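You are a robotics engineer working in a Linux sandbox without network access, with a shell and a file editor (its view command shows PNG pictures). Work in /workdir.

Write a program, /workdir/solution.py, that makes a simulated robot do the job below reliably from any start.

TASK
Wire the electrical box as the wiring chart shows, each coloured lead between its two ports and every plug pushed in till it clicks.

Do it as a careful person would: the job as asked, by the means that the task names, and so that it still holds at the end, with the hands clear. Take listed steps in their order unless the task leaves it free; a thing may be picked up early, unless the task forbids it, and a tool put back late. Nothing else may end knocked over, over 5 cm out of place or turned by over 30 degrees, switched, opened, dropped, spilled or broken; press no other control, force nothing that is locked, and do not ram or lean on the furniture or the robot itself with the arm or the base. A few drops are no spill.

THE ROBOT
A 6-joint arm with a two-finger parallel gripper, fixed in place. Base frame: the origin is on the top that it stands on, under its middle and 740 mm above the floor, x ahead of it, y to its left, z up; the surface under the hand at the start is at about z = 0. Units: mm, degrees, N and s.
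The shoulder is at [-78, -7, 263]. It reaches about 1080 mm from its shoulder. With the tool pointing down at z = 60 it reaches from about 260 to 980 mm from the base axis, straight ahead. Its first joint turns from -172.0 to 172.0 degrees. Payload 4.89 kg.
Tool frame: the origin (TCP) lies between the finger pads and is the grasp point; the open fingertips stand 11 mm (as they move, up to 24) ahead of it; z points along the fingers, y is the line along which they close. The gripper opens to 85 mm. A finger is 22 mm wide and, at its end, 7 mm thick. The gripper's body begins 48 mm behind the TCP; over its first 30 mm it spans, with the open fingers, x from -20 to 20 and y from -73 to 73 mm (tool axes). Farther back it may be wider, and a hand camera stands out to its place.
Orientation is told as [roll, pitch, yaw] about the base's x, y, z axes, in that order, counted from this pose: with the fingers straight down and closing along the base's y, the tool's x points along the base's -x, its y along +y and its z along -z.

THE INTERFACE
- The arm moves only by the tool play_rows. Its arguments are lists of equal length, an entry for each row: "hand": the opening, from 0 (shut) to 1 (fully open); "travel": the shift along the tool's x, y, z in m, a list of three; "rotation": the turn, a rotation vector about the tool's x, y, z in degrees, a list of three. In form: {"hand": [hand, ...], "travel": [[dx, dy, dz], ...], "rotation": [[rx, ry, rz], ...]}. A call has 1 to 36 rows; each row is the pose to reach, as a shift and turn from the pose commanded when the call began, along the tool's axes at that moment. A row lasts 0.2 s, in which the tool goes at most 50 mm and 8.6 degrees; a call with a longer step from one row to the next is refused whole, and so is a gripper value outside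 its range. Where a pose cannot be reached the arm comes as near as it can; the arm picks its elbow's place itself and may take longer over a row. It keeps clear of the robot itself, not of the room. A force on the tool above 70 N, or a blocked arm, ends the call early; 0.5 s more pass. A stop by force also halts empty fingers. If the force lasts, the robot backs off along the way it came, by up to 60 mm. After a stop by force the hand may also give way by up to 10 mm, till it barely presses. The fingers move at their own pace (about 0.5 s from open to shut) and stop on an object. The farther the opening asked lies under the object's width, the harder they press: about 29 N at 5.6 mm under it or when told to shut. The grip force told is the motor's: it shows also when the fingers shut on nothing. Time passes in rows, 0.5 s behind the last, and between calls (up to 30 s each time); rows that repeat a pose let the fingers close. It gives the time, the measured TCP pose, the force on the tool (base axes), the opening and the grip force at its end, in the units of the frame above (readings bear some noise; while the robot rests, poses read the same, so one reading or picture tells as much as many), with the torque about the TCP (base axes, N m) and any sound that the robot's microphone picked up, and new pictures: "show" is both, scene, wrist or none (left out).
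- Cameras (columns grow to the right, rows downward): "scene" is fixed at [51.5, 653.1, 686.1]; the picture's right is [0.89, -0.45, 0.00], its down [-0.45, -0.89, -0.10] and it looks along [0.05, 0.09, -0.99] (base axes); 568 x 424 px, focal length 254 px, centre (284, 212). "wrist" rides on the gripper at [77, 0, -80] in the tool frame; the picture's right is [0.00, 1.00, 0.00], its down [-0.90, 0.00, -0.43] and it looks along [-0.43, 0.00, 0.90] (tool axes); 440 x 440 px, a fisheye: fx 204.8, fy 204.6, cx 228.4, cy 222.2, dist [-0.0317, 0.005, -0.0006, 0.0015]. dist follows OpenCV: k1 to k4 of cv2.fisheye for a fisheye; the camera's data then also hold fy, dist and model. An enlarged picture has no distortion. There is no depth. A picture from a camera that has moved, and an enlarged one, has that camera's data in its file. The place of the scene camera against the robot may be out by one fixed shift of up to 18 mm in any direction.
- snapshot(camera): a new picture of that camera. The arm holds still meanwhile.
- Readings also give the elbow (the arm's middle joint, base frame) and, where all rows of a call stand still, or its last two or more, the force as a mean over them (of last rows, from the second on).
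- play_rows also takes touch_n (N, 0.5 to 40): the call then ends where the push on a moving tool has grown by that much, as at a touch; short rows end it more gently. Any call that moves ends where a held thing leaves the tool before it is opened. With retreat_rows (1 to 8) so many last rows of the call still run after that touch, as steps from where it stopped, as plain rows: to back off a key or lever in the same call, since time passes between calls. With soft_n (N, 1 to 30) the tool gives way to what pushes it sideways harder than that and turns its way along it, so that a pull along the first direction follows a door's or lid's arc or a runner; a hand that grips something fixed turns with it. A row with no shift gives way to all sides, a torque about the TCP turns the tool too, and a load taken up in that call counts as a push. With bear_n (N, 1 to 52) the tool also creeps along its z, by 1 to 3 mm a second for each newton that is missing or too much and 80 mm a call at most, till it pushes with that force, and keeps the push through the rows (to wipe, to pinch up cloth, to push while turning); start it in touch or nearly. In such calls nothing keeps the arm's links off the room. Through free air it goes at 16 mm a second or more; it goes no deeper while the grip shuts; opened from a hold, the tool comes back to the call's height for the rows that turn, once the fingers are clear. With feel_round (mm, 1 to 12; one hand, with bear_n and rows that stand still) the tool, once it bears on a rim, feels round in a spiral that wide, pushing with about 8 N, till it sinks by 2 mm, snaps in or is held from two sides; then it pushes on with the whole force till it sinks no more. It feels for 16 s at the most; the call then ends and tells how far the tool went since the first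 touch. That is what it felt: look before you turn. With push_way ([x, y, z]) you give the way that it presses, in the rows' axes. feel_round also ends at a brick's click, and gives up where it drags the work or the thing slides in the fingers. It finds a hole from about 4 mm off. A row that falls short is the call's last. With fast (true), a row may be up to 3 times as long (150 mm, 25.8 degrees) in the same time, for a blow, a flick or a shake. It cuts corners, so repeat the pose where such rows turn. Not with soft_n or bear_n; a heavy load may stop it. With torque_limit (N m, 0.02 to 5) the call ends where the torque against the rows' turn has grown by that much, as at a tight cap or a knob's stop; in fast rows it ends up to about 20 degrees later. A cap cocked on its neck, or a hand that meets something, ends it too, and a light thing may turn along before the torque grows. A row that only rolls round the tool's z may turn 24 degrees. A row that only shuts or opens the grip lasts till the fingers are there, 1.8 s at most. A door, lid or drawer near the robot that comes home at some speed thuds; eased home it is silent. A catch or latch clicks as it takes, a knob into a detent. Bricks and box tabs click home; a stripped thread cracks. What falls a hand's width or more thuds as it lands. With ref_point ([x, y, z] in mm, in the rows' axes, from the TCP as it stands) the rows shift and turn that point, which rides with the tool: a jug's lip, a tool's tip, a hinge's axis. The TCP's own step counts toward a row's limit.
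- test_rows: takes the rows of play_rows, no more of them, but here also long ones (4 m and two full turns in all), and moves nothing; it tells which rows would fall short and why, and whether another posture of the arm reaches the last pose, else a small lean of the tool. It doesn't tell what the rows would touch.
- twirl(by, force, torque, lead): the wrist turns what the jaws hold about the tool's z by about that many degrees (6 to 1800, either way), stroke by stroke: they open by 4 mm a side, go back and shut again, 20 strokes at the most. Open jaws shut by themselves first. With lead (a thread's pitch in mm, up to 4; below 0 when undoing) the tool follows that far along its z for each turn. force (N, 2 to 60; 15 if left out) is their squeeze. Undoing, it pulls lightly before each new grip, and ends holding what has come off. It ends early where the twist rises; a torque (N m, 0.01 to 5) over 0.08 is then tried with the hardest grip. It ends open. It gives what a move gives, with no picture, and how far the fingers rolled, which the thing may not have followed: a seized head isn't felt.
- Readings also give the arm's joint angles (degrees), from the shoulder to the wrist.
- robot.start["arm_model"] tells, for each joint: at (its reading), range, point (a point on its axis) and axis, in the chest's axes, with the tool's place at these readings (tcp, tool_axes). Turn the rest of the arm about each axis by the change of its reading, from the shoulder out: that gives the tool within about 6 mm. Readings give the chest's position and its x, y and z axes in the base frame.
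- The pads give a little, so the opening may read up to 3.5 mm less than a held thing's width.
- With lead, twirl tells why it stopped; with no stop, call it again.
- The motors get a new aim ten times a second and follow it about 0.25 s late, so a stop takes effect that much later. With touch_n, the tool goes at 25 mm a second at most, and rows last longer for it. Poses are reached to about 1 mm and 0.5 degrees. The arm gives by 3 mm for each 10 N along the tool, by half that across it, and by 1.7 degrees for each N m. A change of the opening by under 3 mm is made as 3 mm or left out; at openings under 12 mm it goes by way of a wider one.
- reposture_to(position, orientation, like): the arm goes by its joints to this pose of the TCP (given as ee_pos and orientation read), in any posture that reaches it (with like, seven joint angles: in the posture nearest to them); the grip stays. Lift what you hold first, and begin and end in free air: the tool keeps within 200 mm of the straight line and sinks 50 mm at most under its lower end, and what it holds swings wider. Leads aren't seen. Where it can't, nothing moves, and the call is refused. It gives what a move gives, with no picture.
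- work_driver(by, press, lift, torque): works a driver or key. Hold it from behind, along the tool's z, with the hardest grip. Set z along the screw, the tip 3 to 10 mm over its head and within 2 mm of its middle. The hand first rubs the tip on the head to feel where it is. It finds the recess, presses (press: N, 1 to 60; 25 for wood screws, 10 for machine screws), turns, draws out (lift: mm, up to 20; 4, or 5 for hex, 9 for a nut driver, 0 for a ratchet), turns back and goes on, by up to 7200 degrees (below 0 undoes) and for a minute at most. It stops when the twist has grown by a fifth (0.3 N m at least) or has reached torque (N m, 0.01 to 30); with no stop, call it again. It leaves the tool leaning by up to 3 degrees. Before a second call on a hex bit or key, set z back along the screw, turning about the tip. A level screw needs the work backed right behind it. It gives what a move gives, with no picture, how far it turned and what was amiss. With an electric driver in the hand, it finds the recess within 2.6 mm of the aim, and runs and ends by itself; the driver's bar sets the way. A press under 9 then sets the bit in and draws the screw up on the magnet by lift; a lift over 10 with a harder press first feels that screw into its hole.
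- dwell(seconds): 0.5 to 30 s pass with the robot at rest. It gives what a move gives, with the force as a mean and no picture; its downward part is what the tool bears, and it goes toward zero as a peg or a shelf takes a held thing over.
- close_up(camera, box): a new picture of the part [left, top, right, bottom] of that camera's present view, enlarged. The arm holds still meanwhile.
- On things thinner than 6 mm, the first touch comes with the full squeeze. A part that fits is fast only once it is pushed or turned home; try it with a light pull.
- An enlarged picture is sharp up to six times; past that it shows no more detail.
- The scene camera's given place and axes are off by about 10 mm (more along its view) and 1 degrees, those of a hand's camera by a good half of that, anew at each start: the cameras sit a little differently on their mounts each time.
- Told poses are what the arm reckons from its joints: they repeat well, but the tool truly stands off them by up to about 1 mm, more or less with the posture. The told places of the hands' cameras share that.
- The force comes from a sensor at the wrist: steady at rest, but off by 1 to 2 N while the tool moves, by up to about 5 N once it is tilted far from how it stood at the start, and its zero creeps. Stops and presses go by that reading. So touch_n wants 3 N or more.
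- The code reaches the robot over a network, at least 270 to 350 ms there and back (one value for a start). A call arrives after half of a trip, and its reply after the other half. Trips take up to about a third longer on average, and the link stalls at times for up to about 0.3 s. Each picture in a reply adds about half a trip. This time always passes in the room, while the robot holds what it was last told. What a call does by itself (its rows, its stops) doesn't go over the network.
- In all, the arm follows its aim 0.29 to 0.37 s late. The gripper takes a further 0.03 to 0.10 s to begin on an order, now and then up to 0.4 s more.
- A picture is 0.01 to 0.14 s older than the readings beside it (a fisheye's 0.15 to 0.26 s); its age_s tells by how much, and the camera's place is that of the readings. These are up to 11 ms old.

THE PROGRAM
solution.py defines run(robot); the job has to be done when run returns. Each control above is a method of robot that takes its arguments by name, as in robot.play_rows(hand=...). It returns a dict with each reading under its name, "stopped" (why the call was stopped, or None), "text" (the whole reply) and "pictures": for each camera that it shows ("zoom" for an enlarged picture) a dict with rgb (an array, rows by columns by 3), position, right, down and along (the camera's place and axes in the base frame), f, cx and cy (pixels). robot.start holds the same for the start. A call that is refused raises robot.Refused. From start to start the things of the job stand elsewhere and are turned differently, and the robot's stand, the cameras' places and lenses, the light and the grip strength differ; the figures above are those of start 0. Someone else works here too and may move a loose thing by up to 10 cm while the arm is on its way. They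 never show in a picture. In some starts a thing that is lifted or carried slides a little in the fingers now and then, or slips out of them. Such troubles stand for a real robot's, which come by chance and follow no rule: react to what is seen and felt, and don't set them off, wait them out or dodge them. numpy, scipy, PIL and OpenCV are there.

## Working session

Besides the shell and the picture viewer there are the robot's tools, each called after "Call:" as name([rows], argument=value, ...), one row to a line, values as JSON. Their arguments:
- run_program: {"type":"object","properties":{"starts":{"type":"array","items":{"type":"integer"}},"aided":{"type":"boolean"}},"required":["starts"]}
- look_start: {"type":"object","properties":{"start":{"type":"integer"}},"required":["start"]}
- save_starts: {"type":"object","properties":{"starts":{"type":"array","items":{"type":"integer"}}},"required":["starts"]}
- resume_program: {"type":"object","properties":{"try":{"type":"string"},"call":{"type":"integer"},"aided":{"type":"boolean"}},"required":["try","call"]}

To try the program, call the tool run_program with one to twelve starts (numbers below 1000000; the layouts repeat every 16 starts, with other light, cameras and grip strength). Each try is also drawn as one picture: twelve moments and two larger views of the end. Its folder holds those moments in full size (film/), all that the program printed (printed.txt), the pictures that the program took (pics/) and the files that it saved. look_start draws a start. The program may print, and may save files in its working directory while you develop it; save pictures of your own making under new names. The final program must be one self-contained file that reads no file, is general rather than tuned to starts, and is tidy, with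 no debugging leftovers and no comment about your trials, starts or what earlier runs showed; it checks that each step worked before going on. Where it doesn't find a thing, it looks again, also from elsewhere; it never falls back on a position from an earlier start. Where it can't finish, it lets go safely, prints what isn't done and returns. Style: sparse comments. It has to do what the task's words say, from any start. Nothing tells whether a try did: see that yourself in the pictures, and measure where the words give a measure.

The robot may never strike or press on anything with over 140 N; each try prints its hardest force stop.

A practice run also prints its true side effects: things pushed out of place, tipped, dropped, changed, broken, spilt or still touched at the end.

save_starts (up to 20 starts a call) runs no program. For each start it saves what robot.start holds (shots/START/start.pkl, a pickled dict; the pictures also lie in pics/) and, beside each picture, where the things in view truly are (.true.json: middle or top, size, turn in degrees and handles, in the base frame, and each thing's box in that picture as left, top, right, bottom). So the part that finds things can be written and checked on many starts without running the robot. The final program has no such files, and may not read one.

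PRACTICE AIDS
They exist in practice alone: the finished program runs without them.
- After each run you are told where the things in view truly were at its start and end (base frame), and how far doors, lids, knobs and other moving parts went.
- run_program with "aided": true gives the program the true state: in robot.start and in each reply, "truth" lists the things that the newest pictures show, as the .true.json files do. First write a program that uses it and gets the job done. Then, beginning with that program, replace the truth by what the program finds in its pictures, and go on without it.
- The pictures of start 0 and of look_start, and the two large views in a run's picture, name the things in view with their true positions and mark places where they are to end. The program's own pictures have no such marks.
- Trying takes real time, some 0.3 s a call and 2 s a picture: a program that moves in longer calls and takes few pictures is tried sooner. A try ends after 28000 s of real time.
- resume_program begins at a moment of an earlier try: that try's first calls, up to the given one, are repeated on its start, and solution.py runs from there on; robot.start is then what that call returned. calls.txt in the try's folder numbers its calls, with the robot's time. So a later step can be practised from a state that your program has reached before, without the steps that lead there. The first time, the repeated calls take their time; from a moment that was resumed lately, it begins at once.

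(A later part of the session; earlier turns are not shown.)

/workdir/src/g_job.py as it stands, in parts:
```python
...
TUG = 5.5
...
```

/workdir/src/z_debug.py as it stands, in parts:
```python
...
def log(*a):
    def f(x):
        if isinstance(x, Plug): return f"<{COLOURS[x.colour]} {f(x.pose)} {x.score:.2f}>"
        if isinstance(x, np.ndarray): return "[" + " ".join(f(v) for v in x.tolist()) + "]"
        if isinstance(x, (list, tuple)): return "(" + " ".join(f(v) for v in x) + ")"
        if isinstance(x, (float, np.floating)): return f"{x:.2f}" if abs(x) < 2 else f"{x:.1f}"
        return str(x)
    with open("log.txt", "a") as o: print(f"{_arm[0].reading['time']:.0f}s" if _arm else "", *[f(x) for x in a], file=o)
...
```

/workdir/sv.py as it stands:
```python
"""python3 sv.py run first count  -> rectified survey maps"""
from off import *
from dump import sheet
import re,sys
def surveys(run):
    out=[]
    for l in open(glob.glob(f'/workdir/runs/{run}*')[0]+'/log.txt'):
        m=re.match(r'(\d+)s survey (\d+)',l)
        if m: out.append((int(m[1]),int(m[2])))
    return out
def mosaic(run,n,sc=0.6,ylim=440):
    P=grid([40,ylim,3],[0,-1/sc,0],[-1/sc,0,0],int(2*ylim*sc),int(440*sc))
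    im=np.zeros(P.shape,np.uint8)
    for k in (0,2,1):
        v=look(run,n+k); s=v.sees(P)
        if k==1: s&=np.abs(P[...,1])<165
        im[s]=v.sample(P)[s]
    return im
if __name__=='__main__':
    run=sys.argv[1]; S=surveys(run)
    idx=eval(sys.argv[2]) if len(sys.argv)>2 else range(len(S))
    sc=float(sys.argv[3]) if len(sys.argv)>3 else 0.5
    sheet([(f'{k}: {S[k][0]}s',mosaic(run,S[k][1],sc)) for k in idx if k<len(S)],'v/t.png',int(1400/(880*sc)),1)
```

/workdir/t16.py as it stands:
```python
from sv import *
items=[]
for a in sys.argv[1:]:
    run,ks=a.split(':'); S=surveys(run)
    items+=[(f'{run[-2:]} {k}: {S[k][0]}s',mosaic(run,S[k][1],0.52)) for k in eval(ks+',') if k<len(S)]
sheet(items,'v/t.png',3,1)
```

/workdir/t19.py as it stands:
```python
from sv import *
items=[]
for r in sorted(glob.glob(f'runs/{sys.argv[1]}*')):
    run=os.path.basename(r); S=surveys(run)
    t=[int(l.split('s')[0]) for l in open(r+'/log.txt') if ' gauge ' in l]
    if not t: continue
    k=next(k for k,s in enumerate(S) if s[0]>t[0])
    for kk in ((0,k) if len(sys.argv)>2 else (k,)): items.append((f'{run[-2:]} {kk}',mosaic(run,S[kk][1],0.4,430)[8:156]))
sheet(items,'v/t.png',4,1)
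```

Call:
run_program(starts=[48,49,54,60,61,62,63,64,65,66])

```text
start 48: the program ran to its end; ended at 819 s after 486 calls; force stops 0; side effects: none; picture: runs/030_start48/film.png
truly, at the start (base frame, mm): green lead middle [96.0, 807.0, 3.0]; green plug middle [192.0, 818.0, 7.0], turned -82.0 degrees; green plug middle [199.0, 766.0, 7.0], turned -82.0 degrees; red lead middle [-41.0, 712.0, 3.0]; red plug middle [39.0, 783.0, 7.0], turned -62.0 degrees; red plug middle [63.0, 737.0, 7.0], turned -62.0 degrees; orange lead middle [72.0, 682.0, 3.0]; orange plug middle [174.0, 715.0, 7.0], turned -86.0 degrees; orange plug middle [178.0, 663.0, 7.0], turned -86.0 degrees; yellow lead middle [83.0, 548.0, 3.0]; yellow plug middle [189.0, 553.0, 7.0], turned -102.0 degrees; yellow plug middle [179.0, 502.0, 7.0], turned -102.0 degrees; blue lead middle [32.0, 446.0, 3.0]; blue plug middle [139.0, 457.0, 7.0], turned -98.0 degrees; blue plug middle [131.0, 406.0, 7.0], turned -98.0 degrees; white lead middle [-32.0, 356.0, 3.0]
truly, at the end (base frame, mm): green lead middle [135.0, 491.0, 77.0]; green plug middle [209.0, 440.0, 40.0], turned -90.0 degrees; green plug middle [209.0, 562.0, 106.0], turned 90.0 degrees; red lead middle [109.0, 735.0, 66.0]; red plug middle [209.0, 790.0, 106.0], turned -90.0 degrees; red plug middle [209.0, 696.0, 40.0], turned -90.0 degrees; orange lead middle [117.0, 462.0, 64.0]; orange plug middle [209.0, 410.0, 106.0], turned -90.0 degrees; orange plug middle [209.0, 504.0, 40.0], turned -90.0 degrees; yellow lead middle [120.0, 694.0, 59.0]; yellow plug middle [209.0, 638.0, 106.0], turned -90.0 degrees; yellow plug middle [209.0, 760.0, 40.0], turned -90.0 degrees; blue lead middle [116.0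, 629.0, 62.0]; blue plug middle [209.0, 714.0, 106.0], turned -90.0 degrees; blue plug middle [209.0, 568.0, 40.0], turned -90.0 degrees; white lead middle [126.0, 563.0, 56.0]
All six leads are plugged in as the chart shows.

start 49: the program ran to its end; ended at 1346 s after 796 calls; force stops 0; side effects: none; picture: runs/030_start49/film.png
truly, at the start (base frame, mm): green lead middle [350.0, -298.0, 3.0]; green plug middle [299.0, -204.0, 7.0], turned 15.0 degrees; green plug middle [349.0, -191.0, 7.0], turned 15.0 degrees; red lead middle [502.0, -349.0, 3.0]; red plug middle [419.0, -281.0, 7.0], turned 37.0 degrees; red plug middle [461.0, -250.0, 7.0], turned 37.0 degrees; orange lead middle [583.0, -235.0, 3.0]; orange plug middle [559.0, -131.0, 7.0], turned -1.0 degrees; orange plug middle [611.0, -132.0, 7.0], turned -1.0 degrees; yellow lead middle [711.0, -193.0, 3.0]; yellow plug middle [728.0, -128.0, 7.0], turned 15.0 degrees; yellow plug middle [778.0, -115.0, 7.0], turned 15.0 degrees; blue lead middle [769.0, -300.0, 3.0]; blue plug middle [738.0, -197.0, 7.0], turned 3.0 degrees; blue plug middle [790.0, -194.0, 7.0], turned 3.0 degrees; white lead middle [879.0, -341.0, 3.0]
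truly, at the end (base frame, mm): green lead middle [695.0, -155.0, 41.0]; green plug middle [760.0, -91.0, 40.0], turned 0.0 degrees; green plug middle [637.0, -92.0, 107.0], turned -4.0 degrees; red lead middle [444.0, -178.0, 50.0]; red plug middle [504.0, -91.0, 40.0], turned 0.0 degrees; red plug middle [410.0, -91.0, 106.0], turned 0.0 degrees; orange lead middle [747.0, -188.0, 51.0]; orange plug middle [696.0, -91.0, 40.0], turned 0.0 degrees; orange plug middle [790.0, -91.0, 106.0], turned 0.0 degrees; yellow lead middle [473.0, -165.0, 83.0]; yellow plug middle [440.0, -91.0, 40.0], turned 1.0 degrees; yellow plug middle [562.0, -91.0, 106.0], turned 0.0 degrees; blue lead middle [546.0, -172.0, 52.0]; blue plug middle [632.0, -91.0, 40.0], turned 0.0 degrees; blue plug middle [487.0, -91.0, 106.0], turned 2.0 degrees; white lead middle [648.0, -182.0, 48.0]
All six leads are plugged in as the chart shows.

start 54: the program ran to its end; ended at 941 s after 576 calls; force stops 0; side effects: none; picture: runs/030_start54/film.png
truly, at the start (base frame, mm): green lead middle [309.0, 60.0, 3.0]; green plug middle [318.0, 167.0, 7.0], turned -19.0 degrees; green plug middle [367.0, 150.0, 7.0], turned -19.0 degrees; red lead middle [494.0, -37.0, 3.0]; red plug middle [425.0, 46.0, 7.0], turned 26.0 degrees; red plug middle [472.0, 68.0, 7.0], turned 26.0 degrees; orange lead middle [582.0, 16.0, 3.0]; orange plug middle [592.0, 123.0, 7.0], turned -19.0 degrees; orange plug middle [641.0, 106.0, 7.0], turned -19.0 degrees; yellow lead middle [741.0, -23.0, 3.0]; yellow plug middle [704.0, 78.0, 7.0], turned 6.0 degrees; yellow plug middle [756.0, 83.0, 7.0], turned 6.0 degrees; blue lead middle [889.0, -39.0, 3.0]; blue plug middle [825.0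, 47.0, 7.0], turned 23.0 degrees; blue plug middle [873.0, 67.0, 7.0], turned 23.0 degrees; white lead middle [888.0, 58.0, 4.0]
truly, at the end (base frame, mm): green lead middle [746.0, 73.0, 56.0]; green plug middle [688.0, 159.0, 106.0], turned -180.0 degrees; green plug middle [810.0, 159.0, 40.0], turned 180.0 degrees; red lead middle [494.0, 72.0, 50.0]; red plug middle [554.0, 159.0, 40.0], turned 0.0 degrees; red plug middle [460.0, 159.0, 106.0], turned 0.0 degrees; orange lead middle [787.0, 60.0, 63.0]; orange plug middle [745.0, 158.0, 40.0], turned -3.0 degrees; orange plug middle [840.0, 159.0, 106.0], turned 0.0 degrees; yellow lead middle [557.0, 65.0, 50.0]; yellow plug middle [490.0, 159.0, 40.0], turned 0.0 degrees; yellow plug middle [612.0, 159.0, 106.0], turned 0.0 degrees; blue lead middle [600.0, 75.0, 50.0]; blue plug middle [682.0, 159.0, 40.0], turned 0.0 degrees; blue plug middle [536.0, 159.0, 106.0], turned 0.0 degrees; white lead middle [702.0, 78.0, 48.0]
All six leads are plugged in as the chart shows.

start 60: the program ran to its end; ended at 786 s after 480 calls; force stops 0; side effects: none; picture: runs/030_start60/film.png
truly, at the start (base frame, mm): green lead middle [964.0, -69.0, 3.0]; green plug middle [965.0, -177.0, 7.0], turned 167.0 degrees; green plug middle [915.0, -165.0, 7.0], turned 167.0 degrees; red lead middle [864.0, -18.0, 3.0]; red plug middle [840.0, -123.0, 7.0], turned 153.0 degrees; red plug middle [794.0, -99.0, 7.0], turned 153.0 degrees; orange lead middle [701.0, -13.0, 3.0]; orange plug middle [695.0, -120.0, 7.0], turned 163.0 degrees; orange plug middle [646.0, -105.0, 7.0], turned 163.0 degrees; yellow lead middle [609.0, -97.0, 8.0]; yellow plug middle [654.0, -192.0, 7.0],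 turned -167.0 degrees; yellow plug middle [603.0, -203.0, 7.0], turned -167.0 degrees; blue lead middle [485.0, -44.0, 3.0]; blue plug middle [504.0, -150.0, 7.0], turned 176.0 degrees; blue plug middle [452.0, -147.0, 7.0], turned 176.0 degrees; white lead middle [336.0, -75.0, 3.0]
truly, at the end (base frame, mm): green lead middle [509.0, -114.0, 50.0]; green plug middle [562.0, -209.0, 106.0], turned -180.0 degrees; green plug middle [440.0, -209.0, 40.0], turned 180.0 degrees; red lead middle [752.0, -115.0, 46.0]; red plug middle [790.0, -209.0, 106.0], turned 180.0 degrees; red plug middle [696.0, -209.0, 40.0], turned 180.0 degrees; orange lead middle [449.0, -113.0, 51.0]; orange plug middle [504.0, -209.0, 40.0], turned -180.0 degrees; orange plug middle [410.0, -209.0, 106.0], turned -180.0 degrees; yellow lead middle [694.0, -116.0, 49.0]; yellow plug middle [760.0, -209.0, 40.0], turned -180.0 degrees; yellow plug middle [638.0, -209.0, 106.0], turned 180.0 degrees; blue lead middle [629.0, -114.0, 72.0]; blue plug middle [714.0, -209.0, 106.0], turned -180.0 degrees; blue plug middle [568.0, -209.0, 40.0], turned -180.0 degrees; white lead middle [565.0, -125.0, 60.0]
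All six leads are plugged in as the chart shows.

start 61: the program ran to its end; ended at 1502 s after 960 calls; force stops 0; side effects: none; picture: runs/030_start61/film.png
truly, at the start (base frame, mm): green lead middle [-9.0, 888.0, 3.0]; green plug middle [92.0, 925.0, 7.0], turned -84.0 degrees; green plug middle [98.0, 874.0, 7.0], turned -83.0 degrees; red lead middle [77.0, 725.0, 3.0]; red plug middle [184.0, 722.0, 7.0], turned -106.0 degrees; red plug middle [170.0, 672.0, 7.0], turned -106.0 degrees; orange lead middle [74.0, 584.0, 4.0]; orange plug middle [177.0, 591.0, 7.0], turned -95.0 degrees; orange plug middle [172.0, 539.0, 7.0], turned -95.0 degrees; yellow lead middle [-21.0, 607.0, 3.0]; yellow plug middle [83.0, 583.0, 7.0], turned -117.0 degrees; yellow plug middle [59.0, 537.0, 7.0], turned -117.0 degrees; blue lead middle [-2.0, 451.0, 3.0]; blue plug middle [104.0, 472.0, 7.0], turned -92.0 degrees; blue plug middle [101.0, 420.0, 7.0], turned -92.0 degrees; white lead middle [37.0, 297.0, 3.0]
truly, at the end (base frame, mm): green lead middle [115.0, 511.0, 48.0]; green plug middle [209.0, 562.0, 106.0], turned -90.0 degrees; green plug middle [209.0, 440.0, 40.0], turned -90.0 degrees; red lead middle [109.0, 738.0, 61.0]; red plug middle [209.0, 790.0, 106.0], turned -90.0 degrees; red plug middle [209.0, 696.0, 40.0], turned -90.0 degrees; orange lead middle [92.0, 493.0, 31.0]; orange plug middle [209.0, 504.0, 40.0], turned -90.0 degrees; orange plug middle [22.0, 411.0, 9.0], turned 31.0 degrees; yellow lead middle [122.0, 698.0, 54.0]; yellow plug middle [209.0, 638.0, 106.0], turned -90.0 degrees; yellow plug middle [209.0, 760.0, 40.0], turned -90.0 degrees; blue lead middle [116.0, 646.0, 54.0]; blue plug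 middle [209.0, 714.0, 106.0], turned -90.0 degrees; blue plug middle [209.0, 568.0, 40.0], turned -90.0 degrees; white lead middle [118.0, 546.0, 49.0]
Not done: orange in ALARM

start 62: the program ran to its end; ended at 1272 s after 824 calls; force stops 0; side effects: none; picture: runs/030_start62/film.png
truly, at the start (base frame, mm): green lead middle [455.0, -178.0, 3.0]; green plug middle [456.0, -70.0, 7.0], turned -15.0 degrees; green plug middle [507.0, -84.0, 7.0], turned -15.0 degrees; red lead middle [450.0, -286.0, 4.0]; red plug middle [457.0, -179.0, 7.0], turned -18.0 degrees; red plug middle [507.0, -196.0, 7.0], turned -18.0 degrees; orange lead middle [669.0, -171.0, 4.0]; orange plug middle [617.0, -77.0, 7.0], turned 16.0 degrees; orange plug middle [667.0, -64.0, 7.0], turned 16.0 degrees; yellow lead middle [750.0, -170.0, 9.0]; yellow plug middle [761.0, -67.0, 7.0], turned -18.0 degrees; yellow plug middle [811.0, -83.0, 7.0], turned -18.0 degrees; blue lead middle [695.0, -242.0, 3.0]; blue plug middle [725.0, -139.0, 7.0], turned -31.0 degrees; blue plug middle [771.0, -165.0, 7.0], turned -30.0 degrees; white lead middle [1004.0, -246.0, 3.0]
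truly, at the end (base frame, mm): green lead middle [506.0, -157.0, 17.0]; green plug middle [478.0, -43.0, 11.0], turned -76.0 degrees; green plug middle [550.0, -69.0, 9.0], turned 42.0 degrees; red lead middle [496.0, -123.0, 44.0]; red plug middle [460.0, -41.0, 106.0], turned 0.0 degrees; red plug middle [554.0, -41.0, 40.0], turned -1.0 degrees; orange lead middle [802.0, -136.0, 49.0]; orange plug middle [746.0, -41.0, 40.0], turned 0.0 degrees; orange plug middle [840.0, -41.0, 106.0], turned 0.0 degrees; yellow lead middle [555.0, -133.0, 49.0]; yellow plug middle [490.0, -41.0, 40.0], turned 0.0 degrees; yellow plug middle [612.0, -41.0, 106.0], turned 0.0 degrees; blue lead middle [598.0, -123.0, 48.0]; blue plug middle [682.0, -41.0, 40.0], turned -1.0 degrees; blue plug middle [536.0, -41.0, 106.0], turned 0.0 degrees; white lead middle [698.0, -133.0, 49.0]
Not done: green in 6, green in VALVE

start 63: the program ran to its end; ended at 1762 s after 1226 calls; force stops 0; side effects: none; picture: runs/030_start63/film.png
truly, at the start (base frame, mm): green lead middle [327.0, -223.0, 3.0]; green plug middle [245.0, -154.0, 7.0], turned 37.0 degrees; green plug middle [287.0, -123.0, 7.0], turned 37.0 degrees; red lead middle [424.0, -315.0, 3.0]; red plug middle [379.0, -218.0, 7.0], turned 11.0 degrees; red plug middle [430.0, -208.0, 7.0], turned 11.0 degrees; orange lead middle [545.0, -245.0, 3.0]; orange plug middle [488.0, -155.0, 7.0], turned 21.0 degrees; orange plug middle [536.0, -138.0, 7.0], turned 17.0 degrees; yellow lead middle [625.0, -282.0, 3.0]; yellow plug middle [615.0, -179.0, 7.0], turned -9.0 degrees; yellow plug middle [661.0, -180.0, 7.0], turned -11.0 degrees; blue lead middle [815.0, -279.0, 3.0]; blue plug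 middle [771.0, -180.0, 7.0], turned 13.0 degrees; blue plug middle [821.0, -172.0, 7.0], turned 10.0 degrees; white lead middle [945.0, -311.0, 3.0]
truly, at the end (base frame, mm): green lead middle [699.0, -160.0, 44.0]; green plug middle [760.0, -91.0, 40.0], turned -1.0 degrees; green plug middle [638.0, -91.0, 107.0], turned 0.0 degrees; red lead middle [419.0, -148.0, 53.0]; red plug middle [504.0, -91.0, 40.0], turned 0.0 degrees; red plug middle [410.0, -91.0, 106.0], turned 0.0 degrees; orange lead middle [745.0, -189.0, 54.0]; orange plug middle [696.0, -91.0, 40.0], turned 0.0 degrees; orange plug middle [790.0, -91.0, 106.0], turned 0.0 degrees; yellow lead middle [497.0, -240.0, 12.0]; yellow plug middle [461.0, -123.0, 22.0], turned 9.0 degrees; yellow plug middle [529.0, -156.0, 7.0], turned 15.0 degrees; blue lead middle [548.0, -163.0, 40.0]; blue plug middle [632.0, -91.0, 40.0], turned 0.0 degrees; blue plug middle [486.0, -91.0, 106.0], turned 0.0 degrees; white lead middle [646.0, -186.0, 56.0]
Not done: yellow in 1, yellow in PUMP

start 64: the program ran to its end; ended at 1029 s after 651 calls; force stops 0; side effects: none; picture: runs/030_start64/film.png
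truly, at the start (base frame, mm): green lead middle [95.0, 807.0, 3.0]; green plug middle [192.0, 818.0, 7.0], turned -82.0 degrees; green plug middle [199.0, 766.0, 7.0], turned -82.0 degrees; red lead middle [-41.0, 712.0, 3.0]; red plug middle [38.0, 783.0, 7.0], turned -62.0 degrees; red plug middle [63.0, 737.0, 7.0], turned -62.0 degrees; orange lead middle [72.0, 682.0, 3.0]; orange plug middle [174.0, 715.0, 7.0], turned -86.0 degrees; orange plug middle [178.0, 663.0, 7.0], turned -86.0 degrees; yellow lead middle [82.0, 548.0, 3.0]; yellow plug middle [189.0, 553.0, 7.0], turned -102.0 degrees; yellow plug middle [179.0, 502.0, 7.0], turned -101.0 degrees; blue lead middle [31.0, 446.0, 3.0]; blue plug middle [138.0, 457.0, 7.0], turned -98.0 degrees; blue plug middle [131.0, 406.0, 7.0], turned -98.0 degrees; white lead middle [-32.0, 356.0, 3.0]
truly, at the end (base frame, mm): green lead middle [127.0, 514.0, 77.0]; green plug middle [209.0, 440.0, 40.0], turned -90.0 degrees; green plug middle [209.0, 562.0, 106.0], turned 90.0 degrees; red lead middle [113.0, 752.0, 48.0]; red plug middle [209.0, 790.0, 106.0], turned -90.0 degrees; red plug middle [209.0, 696.0, 40.0], turned -90.0 degrees; orange lead middle [120.0, 445.0, 52.0]; orange plug middle [209.0, 410.0, 106.0], turned -90.0 degrees; orange plug middle [209.0, 504.0, 40.0], turned -89.0 degrees; yellow lead middle [124.0, 688.0, 49.0]; yellow plug middle [209.0, 638.0, 106.0], turned -90.0 degrees; yellow plug middle [209.0, 760.0, 40.0], turned -90.0 degrees; blue lead middle [117.0, 647.0, 48.0]; blue plug middle [209.0, 714.0, 106.0], turned -90.0 degrees; blue plug middle [209.0, 568.0, 40.0], turned -90.0 degrees; white lead middle [129.0, 546.0, 45.0]
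All six leads are plugged in as the chart shows.

start 65: the program ran to its end; ended at 1027 s after 597 calls; force stops 0; side effects: none; picture: runs/030_start65/film.png
truly, at the start (base frame, mm): green lead middle [350.0, -298.0, 3.0]; green plug middle [299.0, -204.0, 7.0], turned 15.0 degrees; green plug middle [349.0, -191.0, 7.0], turned 15.0 degrees; red lead middle [502.0, -349.0, 3.0]; red plug middle [419.0, -281.0, 7.0], turned 37.0 degrees; red plug middle [461.0, -250.0, 7.0], turned 37.0 degrees; orange lead middle [583.0, -235.0, 3.0]; orange plug middle [559.0, -131.0, 7.0], turned -1.0 degrees; orange plug middle [611.0, -132.0, 7.0], turned -1.0 degrees; yellow lead middle [711.0, -193.0, 3.0]; yellow plug middle [728.0, -128.0, 7.0], turned 15.0 degrees; yellow plug middle [778.0, -115.0, 7.0], turned 15.0 degrees; blue lead middle [769.0, -300.0, 3.0]; blue plug middle [738.0, -197.0, 7.0], turned 3.0 degrees; blue plug middle [790.0, -194.0, 7.0], turned 3.0 degrees; white lead middle [879.0, -341.0, 3.0]
truly, at the end (base frame, mm): green lead middle [698.0, -177.0, 49.0]; green plug middle [760.0, -91.0, 40.0], turned 0.0 degrees; green plug middle [638.0, -91.0, 106.0], turned 0.0 degrees; red lead middle [445.0, -180.0, 53.0]; red plug middle [504.0, -91.0, 40.0], turned -1.0 degrees; red plug middle [410.0, -91.0, 106.0], turned 0.0 degrees; orange lead middle [739.0, -191.0, 62.0]; orange plug middle [696.0, -91.0, 40.0], turned 0.0 degrees; orange plug middle [790.0, -91.0, 106.0], turned 0.0 degrees; yellow lead middle [495.0, -173.0, 66.0]; yellow plug middle [440.0, -91.0, 40.0], turned 1.0 degrees; yellow plug middle [562.0, -91.0, 106.0], turned 180.0 degrees; blue lead middle [549.0, -174.0, 50.0]; blue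 plug middle [632.0, -91.0, 40.0], turned 0.0 degrees; blue plug middle [486.0, -91.0, 106.0], turned 0.0 degrees; white lead middle [646.0, -185.0, 53.0]
All six leads are plugged in as the chart shows.

start 66: the program ran to its end; ended at 1437 s after 934 calls; force stops 0; side effects: none; picture: runs/030_start66/film.png
truly, at the start (base frame, mm): green lead middle [941.0, -114.0, 3.0]; green plug middle [997.0, -206.0, 7.0], turned -163.0 degrees; green plug middle [947.0, -221.0, 7.0], turned -163.0 degrees; red lead middle [839.0, -72.0, 3.0]; red plug middle [896.0, -162.0, 7.0], turned -162.0 degrees; red plug middle [847.0, -178.0, 7.0], turned -162.0 degrees; orange lead middle [745.0, -70.0, 3.0]; orange plug middle [791.0, -167.0, 7.0], turned -168.0 degrees; orange plug middle [740.0, -177.0, 7.0], turned -168.0 degrees; yellow lead middle [567.0, -74.0, 3.0]; yellow plug middle [593.0, -178.0, 7.0], turned 180.0 degrees; yellow plug middle [541.0, -178.0, 7.0], turned 180.0 degrees; blue lead middle [321.0, -71.0, 3.0]; blue plug middle [354.0, -173.0, 7.0], turned -176.0 degrees; blue plug middle [302.0, -177.0, 7.0], turned -176.0 degrees; white lead middle [233.0, -126.0, 3.0]
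truly, at the end (base frame, mm): green lead middle [532.0, -132.0, 59.0]; green plug middle [562.0, -209.0, 106.0], turned 180.0 degrees; green plug middle [440.0, -209.0, 40.0], turned 180.0 degrees; red lead middle [738.0, -109.0, 61.0]; red plug middle [790.0, -209.0, 106.0], turned -180.0 degrees; red plug middle [696.0, -209.0, 40.0], turned -180.0 degrees; orange lead middle [495.0, -132.0, 71.0]; orange plug middle [410.0, -209.0, 106.0], turned 180.0 degrees; orange plug middle [504.0, -209.0, 40.0], turned -180.0 degrees; yellow lead middle [697.0, -123.0, 53.0]; yellow plug middle [638.0, -209.0, 106.0], turned 180.0 degrees; yellow plug middle [760.0, -209.0, 40.0], turned -180.0 degrees; blue lead middle [610.0, -126.0, 78.0]; blue plug middle [714.0, -209.0, 106.0], turned -180.0 degrees; blue plug middle [568.0, -209.0, 40.0], turned -180.0 degrees; white lead middle [551.0, -127.0, 48.0]
All six leads are plugged in as the chart shows.
```

```bash
cd /workdir && cat > rep.py <<'E'
import glob,re,sys,itertools
ab={'the plug has been moved':'moved','the plug is not where it was':'notthere','no part of the cord can be taken':'nohold','the plug is propped up':'propped','other leads lie on the plug':'covered','the fingers did not close on the plug':'noclose','the plug slipped out':'slip','there is no way to carry the plug':'nocarry','the plug did not go in':'notin','a finger came down on something':'finger','no grasp reaches the plug':'nograsp','the cord is not where it was':'nocord','the fingers did not close on the cord':'nopinch'}
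for r in sorted(glob.glob(f'runs/{sys.argv[1]}*')):
    out=[];k=-1
    for l in open(r+'/log.txt'):
        w=l.split()
        if w[1]=='survey': k+=1
        if w[1]=='next': out.append(f'|{k}{w[2][1]}')
        if w[1]=='SEATED': out.append('='+w[2])
        if w[1]=='STAGED': out.append('~')
        if w[1]=='TUG': out.append(f'|{k}TUG{w[2][0]}')
        if w[1] in('GONE','PROUD'): out.append(f' {w[1]}{w[2]}')
        if w[1]=='STOP': out.append(' STOP'+('F' if 'force' in l else 'L' if 'left' in l else 'R'))
        if w[1]=='TROUBLE': out.append(' '+ab.get(' '.join(w[2:]),' '.join(w[2:6])))
    print(r[5:],''.join(out),'OK' if 'All six' in open(r+'/printed.txt').read() else 'FAIL')
E
python3 rep.py 030; python3 t19.py 030 1
```

```text
030_start48 |0y=0|1b=3|2o=4|3r=1|4w=2|5g=5|6r=6|7g~|8w=10|9o=11|10b=7|11y~|12y=8|13g=9 OK
030_start49 |0o=4|1w=2|2b=3|3r=1|4y=0|5g=5|6g=9|7b=7|8y notin|9y~|10r=6|11w=10|12o=11|13y notin|14y~|15y notin|16y=8 PROUD3 OK
030_start54 |0o=4|1r=1|2w=2|3y STOPL slip|4y=0|5b=3|6g~|7g~|8g=5|9y=8|10g~|11g=9|12b=7|13o=11|14w=10|15r=6 OK
030_start60 |0b=3|1g=5|2r=1|3o=4|4y=0|5w~|6w=2|7w=10|8y=8|9r=6|10o=11|11g=9|12b=7 OK
030_start61 |0r=1|1b=3|2g=5|3y=0|4w=2|5o~|6o~|7o noclose|8o~|9o~|10o noclose|11o=4 GONE3|12b=3|13b=7|14o~|15o~|16w=10|17y=8|18r=6|19o~|20o~|21o~|22o~|23g=9|24o~|25o~|26o~|27o~|28o~|29o~ FAIL
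030_start62 |0r STOPL slip|1r=1|2y=0|3o=4|4w nocarry|6g nocarry|9TUGb|10b=3|11w nocarry STOPR STOPR|12w~|13w=2|14g nocarry|17TUGg|20TUGg|21g nograsp|22g nograsp|23g nograsp|24g notthere|25g notthere|27g notthere|29g notthere|31g notthere|32o=11|33y=8|34w=10|35b=7|36r~|37r=6 FAIL
030_start63 |0y=0|1b=3|2o=4|3r=1|4g STOPR STOPR~|5g notin|6g=5|7w~|8w=2 PROUD0|9g=9|10o=11|11w=10|12b=7|13y=8|14r notthere|17TUGr|18r slip GONE8|20r notthere nohold nohold nohold|30r notthere|32r notthere nohold|38TUGr|40r covered|43TUGy nopinch|46TUGr|47r=6|50TUGy stopped in row 11:|53TUGy GONE0|55y covered|57y covered|59y nograsp|61y covered|63y covered PROUD7 PROUD3 PROUD9 FAIL
030_start64 |0y=0|1o=4|2r=1|3w=2|4g=5|6b covered|9TUGb|10b finger|11b covered|12b finger|15TUGb stopped in row 10:|17b finger|18b finger|21TUGb|22b=3|23r=6|24b=7|25g=9|26o=11|27w=10|28y=8 OK
030_start65 |0o=4|1b the plug has slid|2b=3|3w=2|4r=1|5y=0|6g=5|7g=9|8y propped|9o=11|10r=6|13TUGy|14y=8|15w=10|16b=7 OK
030_start66 |0o=4|1r=1|2y=0|3w~|4w=2|5b~|6b covered|7b=3|8g~|9g=5|10y=8|11r=6|12w~|13g=9|14b~|15o=11|16b=7|17w~|18w~|19w~|20w~|21w~|22w~|25TUGw|26w notin|27w=10 OK
```

View /workdir/v/t.png

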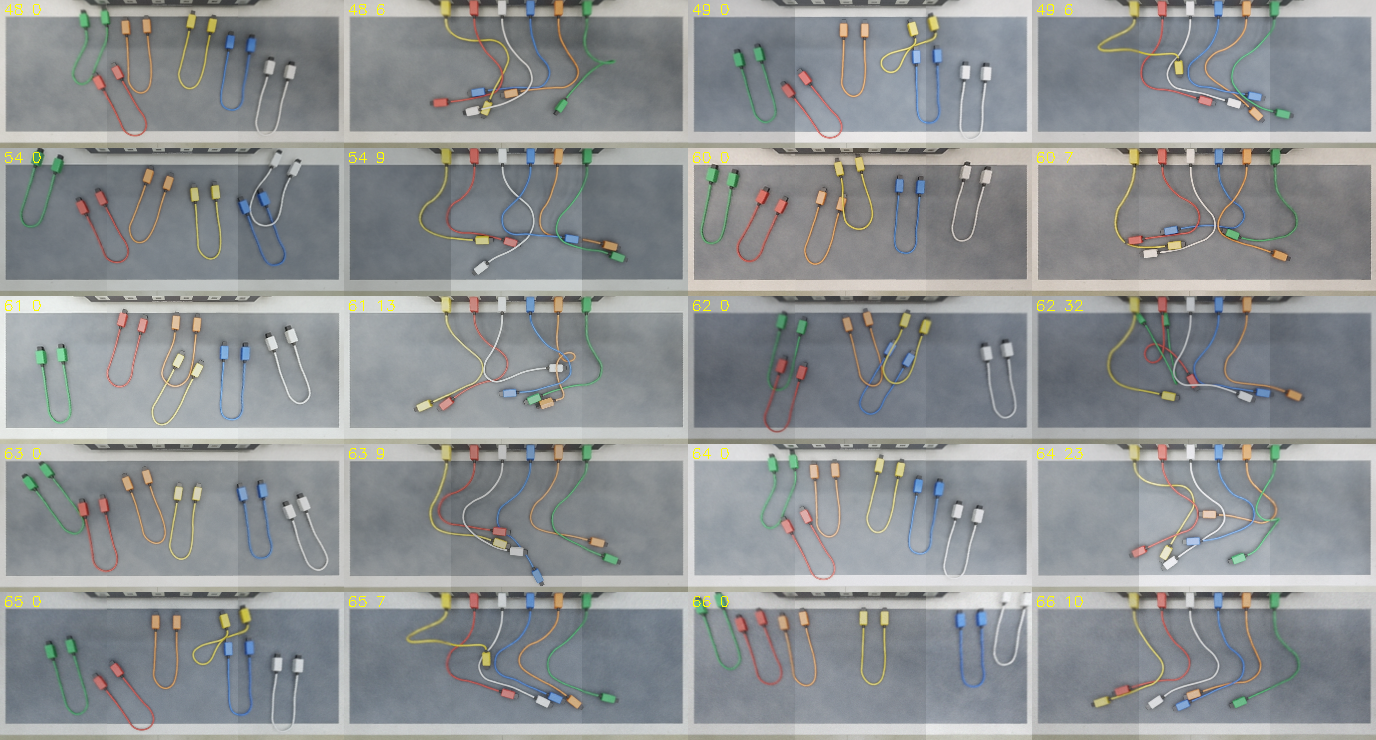

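```bash
cd /workdir && grep -E "nearer|width|grasp" runs/030_start61/log.txt | awk '$1+0>330' | sed -E 's/ \[[-0-9. ]*\] \[[-0-9. ]*\]$//; s/grasp <[^>]*>//' | tr '\n' ' ' | sed -E 's/[0-9]+s  /\n/g; s/[0-9]+s //g' | grep orange | cut -c1-150; echo;  grep -E "nearer|width|grasp" runs/030_start66/log.txt | awk '$1+0>900' | sed -E 's/ \[[-0-9. ]*\] \[[-0-9. ]*\]$//; s/grasp <[^>]*>//' | tr '\n' ' ' | sed -E 's/[0-9]+s  /\n/g; s/[0-9]+s //g' | grep white | cut -c1-150; python3 t16.py 030_start61:5,6,7,9,11,14,20,24,29 030_start66:17,20,26
```

```text
3.2 (0 15 10) 0 1.50 [0.00 0.00 45.0] nearer 54 <orange [-58.1 -71.4 9.5 -26.6 0.09 90.0] 0.52> width 13.9 
2.2 (0 0 0) 0 1.50 [0.00 0.00 45.0] nearer 61 <orange [-119.2 -2.4 11.6 6.8 2.4 66.2] 0.53> width 13.9 
3.3 (0 -15 0) 0 5.2 [0.00 0.00 45.0] nearer 68 <orange [-130.9 -22.4 14.8 17.9 15.8 53.1] 0.48> width 0.00 
3.2 (0 15 0) -13 1.50 [0.00 0.00 45.0] nearer 75 <orange [-121.9 -25.5 11.2 15.7 1.47 54.0] 0.46> width 13.9 
2.6 (180 0 0) 0 1.50 [0.00 0.00 45.0] nearer 82 <orange [-125.7 -16.9 11.9 4.6 0.37 68.8] 0.47> width 13.9 
4.8 (0 0 -20) 13 5.2 [-9.2 12.3 42.3] nearer 89 <orange [-86.3 -20.8 7.3 40.1 1.48 0.38] 0.51> width 0.00 
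2.1 (0 41 0) -6 5.2 [0.00 0.00 45.0] nearer 96 <orange [-64.5 -50.6 6.7 20.6 0.76 0.33] 0.47> width 18.0 
3.2 (0 0 0) -13 5.2 [0.00 0.00 45.0] nearer 126 <orange [-246.4 -73.8 12.1 108.9 0.84 53.9] 0.43> width 13.9 
2.5 (0 15 0) 0 1.50 [0.00 0.00 45.0] nearer 133 <orange [-240.4 -113.4 12.0 107.9 0.68 57.2] 0.52> width 14.3 
2.8 (0 -15 0) 0 5.2 [0.00 0.00 45.0] nearer 164 <orange [-213.9 -98.4 11.6 92.1 1.05 67.0] 0.46> width 14.3 
3.2 (0 0 0) 0 5.2 [0.00 0.00 45.0] nearer 171 <orange [-229.4 -101.2 12.0 101.7 1.74 58.4] 0.49> width 14.3 
2.6 (180 0 0) 0 1.50 [0.00 0.00 45.0] nearer 178 <orange [-243.7 -95.6 12.4 105.7 0.11 57.4] 0.51> width 13.9 
2.8 (0 0 -10) 0 1.50 [0.00 0.00 45.0] nearer 185 <orange [-249.3 -120.0 11.9 120.7 2.3 58.4] 0.44> width 13.9 
2.8 (0 0 10) 0 1.50 [0.00 0.00 45.0] nearer 200 <orange [-200.3 -103.2 12.4 -193.5 -16.4 90.1] 0.41> width 13.9 
3.0 (180 15 0) 0 1.50 [0.00 0.00 45.0] nearer 207 <orange [-214.7 -161.5 13.5 -190.6 -14.0 88.6] 0.42> width 13.9 
3.0 (180 -15 0) 0 1.50 [0.00 0.00 45.0] nearer 214 <orange [-215.1 -161.7 11.8 -176.6 -0.19 89.7] 0.44> width 13.9 
3.0 (0 -15 0) 0 1.50 [0.00 0.00 45.0] nearer 221 <orange [-190.6 -185.2 10.8 -156.8 -0.11 89.0] 0.45> width 13.9 
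3.0 (0 15 0) 0 1.50 [0.00 0.00 45.0] nearer 228 <orange [-202.0 -175.1 11.2 -164.6 -0.23 90.9] 0.42> 
3.1 (180 0 0) 0 1.50 [0.00 0.00 45.0] nearer 229 <orange [-201.9 -175.0 11.5 -164.1 0.26 90.9] 0.44> width 13.9 
3.2 (0 0 0) 0 1.50 [0.00 0.00 45.0] nearer 236 <orange [-180.1 -192.8 10.2 -144.0 -0.15 90.1] 0.51> width 13.9 

2.5 (0 -15 0) 0 1.50 [0.00 0.00 45.0] nearer 145 <white [-250.9 118.9 10.4 127.2 13.2 0.56] 0.52> width 17.9 
2.7 (0 15 0) 0 1.50 [0.00 0.00 45.0] nearer 152 <white [-251.3 100.2 9.1 130.3 11.7 0.64] 0.49> width 17.9 
2.8 (180 0 0) 0 5.2 [0.00 0.00 45.0] nearer 159 <white [-250.6 60.3 9.5 135.0 4.9 3.2] 0.38> width 17.9 
2.9 (0 0 0) 0 5.2 [0.00 0.00 45.0] nearer 166 <white [-251.8 39.5 9.8 142.4 13.5 0.25] 0.51> width 17.9 
3.0 (0 0 -10) 0 5.2 [0.00 0.00 45.0] nearer 173 <white [-252.2 19.9 9.4 148.7 13.4 0.90] 0.52> width 18.9 
3.1 (0 0 10) 0 5.2 [0.00 0.00 45.0] nearer 180 <white [-251.0 20.4 10.1 150.8 11.6 0.61] 0.52> width 18.4 
1.15 (180 -35 0) -1.50 1.50 [0.00 0.00 45.0] nearer 201 <white [-267.9 -123.8 8.1 -140.7 4.0 5.4] 0.37> width 17.9 
1.47 (180 -41 0) -1.50 5.2 [0.00 0.00 45.0] nearer 216 <white [-288.3 -117.1 7.3 -113.6 1.01 4.1] 0.37> width 18.4 
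```

View /workdir/v/t.png

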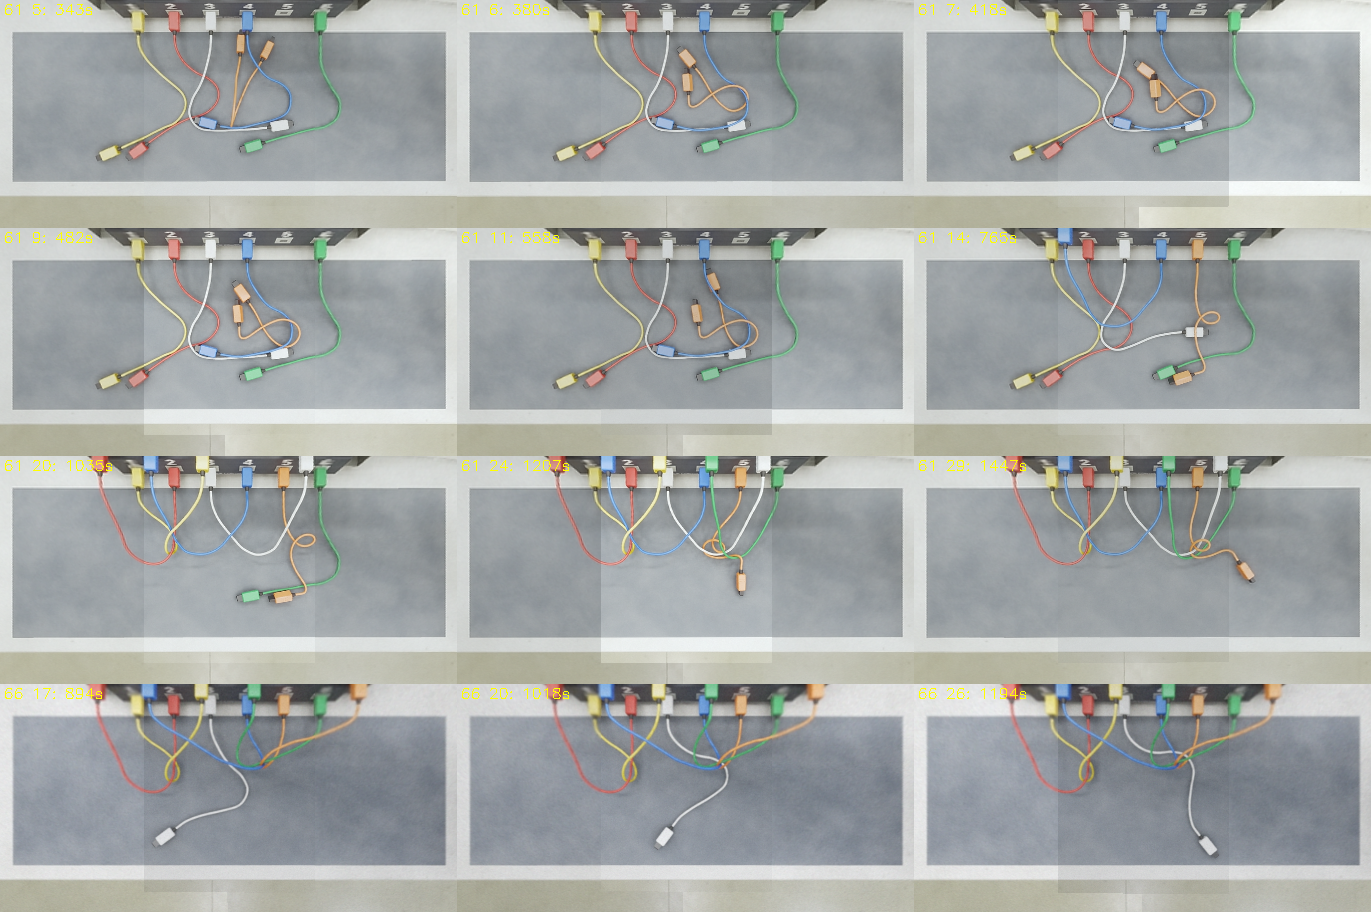

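```bash
cd /workdir && grep -B4 "no way to carry" runs/030_start62/log.txt | grep -E "grasp" | cut -c1-130; grep TUG runs/030_start6[23]/log.txt | cut -c18-170; grep -E "costs" runs/030_start63/log.txt | sed -n '10,15p' | cut -c1-200;  python3 t16.py 030_start62:4,6,7,14,17,20,21 030_start63:9,12,14,18,20
```

```text
318s grasp <white [-122.6 -311.4 7.1 10.4 1.72 -0.26] 0.47> 2.2 (0 0 0) 0 1.50 [0.00 0.00 45.0]
370s grasp <green [-35.8 192.3 7.0 -13.7 0.39 -0.35] 0.46> 1.97 (180 -52 0) -6 5.2 [-34.5 8.4 27.7]
514s grasp <white [-113.5 -362.6 7.1 10.3 0.61 -0.26] 0.52> 2.8 (0 0 -10) 0 1.50 [-1.40 7.7 44.3]
653s grasp <green [-35.6 191.7 7.0 -14.2 0.50 -0.25] 0.46> 2.5 (180 -52 0) -6 5.2 [-34.4 8.7 27.7]
log.txt:420s TUG blue [-170.1 -8.4 24.5 -57.3 0.00 0.00] 8.2 [-160.0 60.0 27.5 -57.3 0.00 0.00]
log.txt:709s TUG green [-168.0 168.1 24.5 166.6 0.00 0.00] 181.0 [-160.0 90.0 27.5 166.6 0.00 0.00]
log.txt:756s TUG green [-182.3 149.5 24.5 19.1 0.00 0.00] 178.5 [-160.0 90.0 27.5 19.1 0.00 0.00]
log.txt:1014s TUG red [-171.8 153.9 24.5 -90.5 0.00 0.00] 213.7 [-190.0 30.0 27.5 -126.3 0.00 0.00]
log.txt:1252s TUG red [-190.4 101.4 24.5 -28.0 0.00 0.00] 248.9 [-190.0 30.0 27.5 -98.0 0.00 0.00]
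log.txt:1319s TUG yellow [-140.2 81.3 24.5 -26.6 0.00 0.00] 221.3 [-190.0 210.0 27.5 43.4 0.00 0.00]
log.txt:1354s TUG red [-168.2 53.0 24.5 10.2 0.00 0.00] 282.0 [-220.0 -30.0 27.5 -59.8 0.00 0.00]
log.txt:1486s TUG yellow [-138.7 80.3 24.5 -24.9 0.00 0.00] 228.5 [-220.0 90.0 27.5 -94.9 0.00 0.00]
log.txt:1519s TUG yellow [-145.5 79.5 24.5 -31.5 0.00 0.00] 222.5 [-220.0 90.0 27.5 -101.5 0.00 0.00]
699s costs ((red 10.5 1 tug) (orange 6.4 1 ) (yellow 9.8 1 ) (green 0.07 0 ) (blue 10.1 2 ) (white 0.58 0 ))
749s costs ((red 10.5 1 tug) (orange 0.07 0 ) (yellow 9.7 1 ) (blue 10.1 2 ) (white 0.58 0 ))
798s costs ((red 10.5 1 tug) (yellow 9.5 1 ) (blue 10.1 2 ) (white 0.58 0 ))
876s costs ((red 5.5 0 tug) (yellow 5.5 0 tug) (blue 5.1 1 ))
928s costs ((red 3.4 0 ) (yellow 0.07 0 ))
976s costs ((red 5.1 0 ))
```

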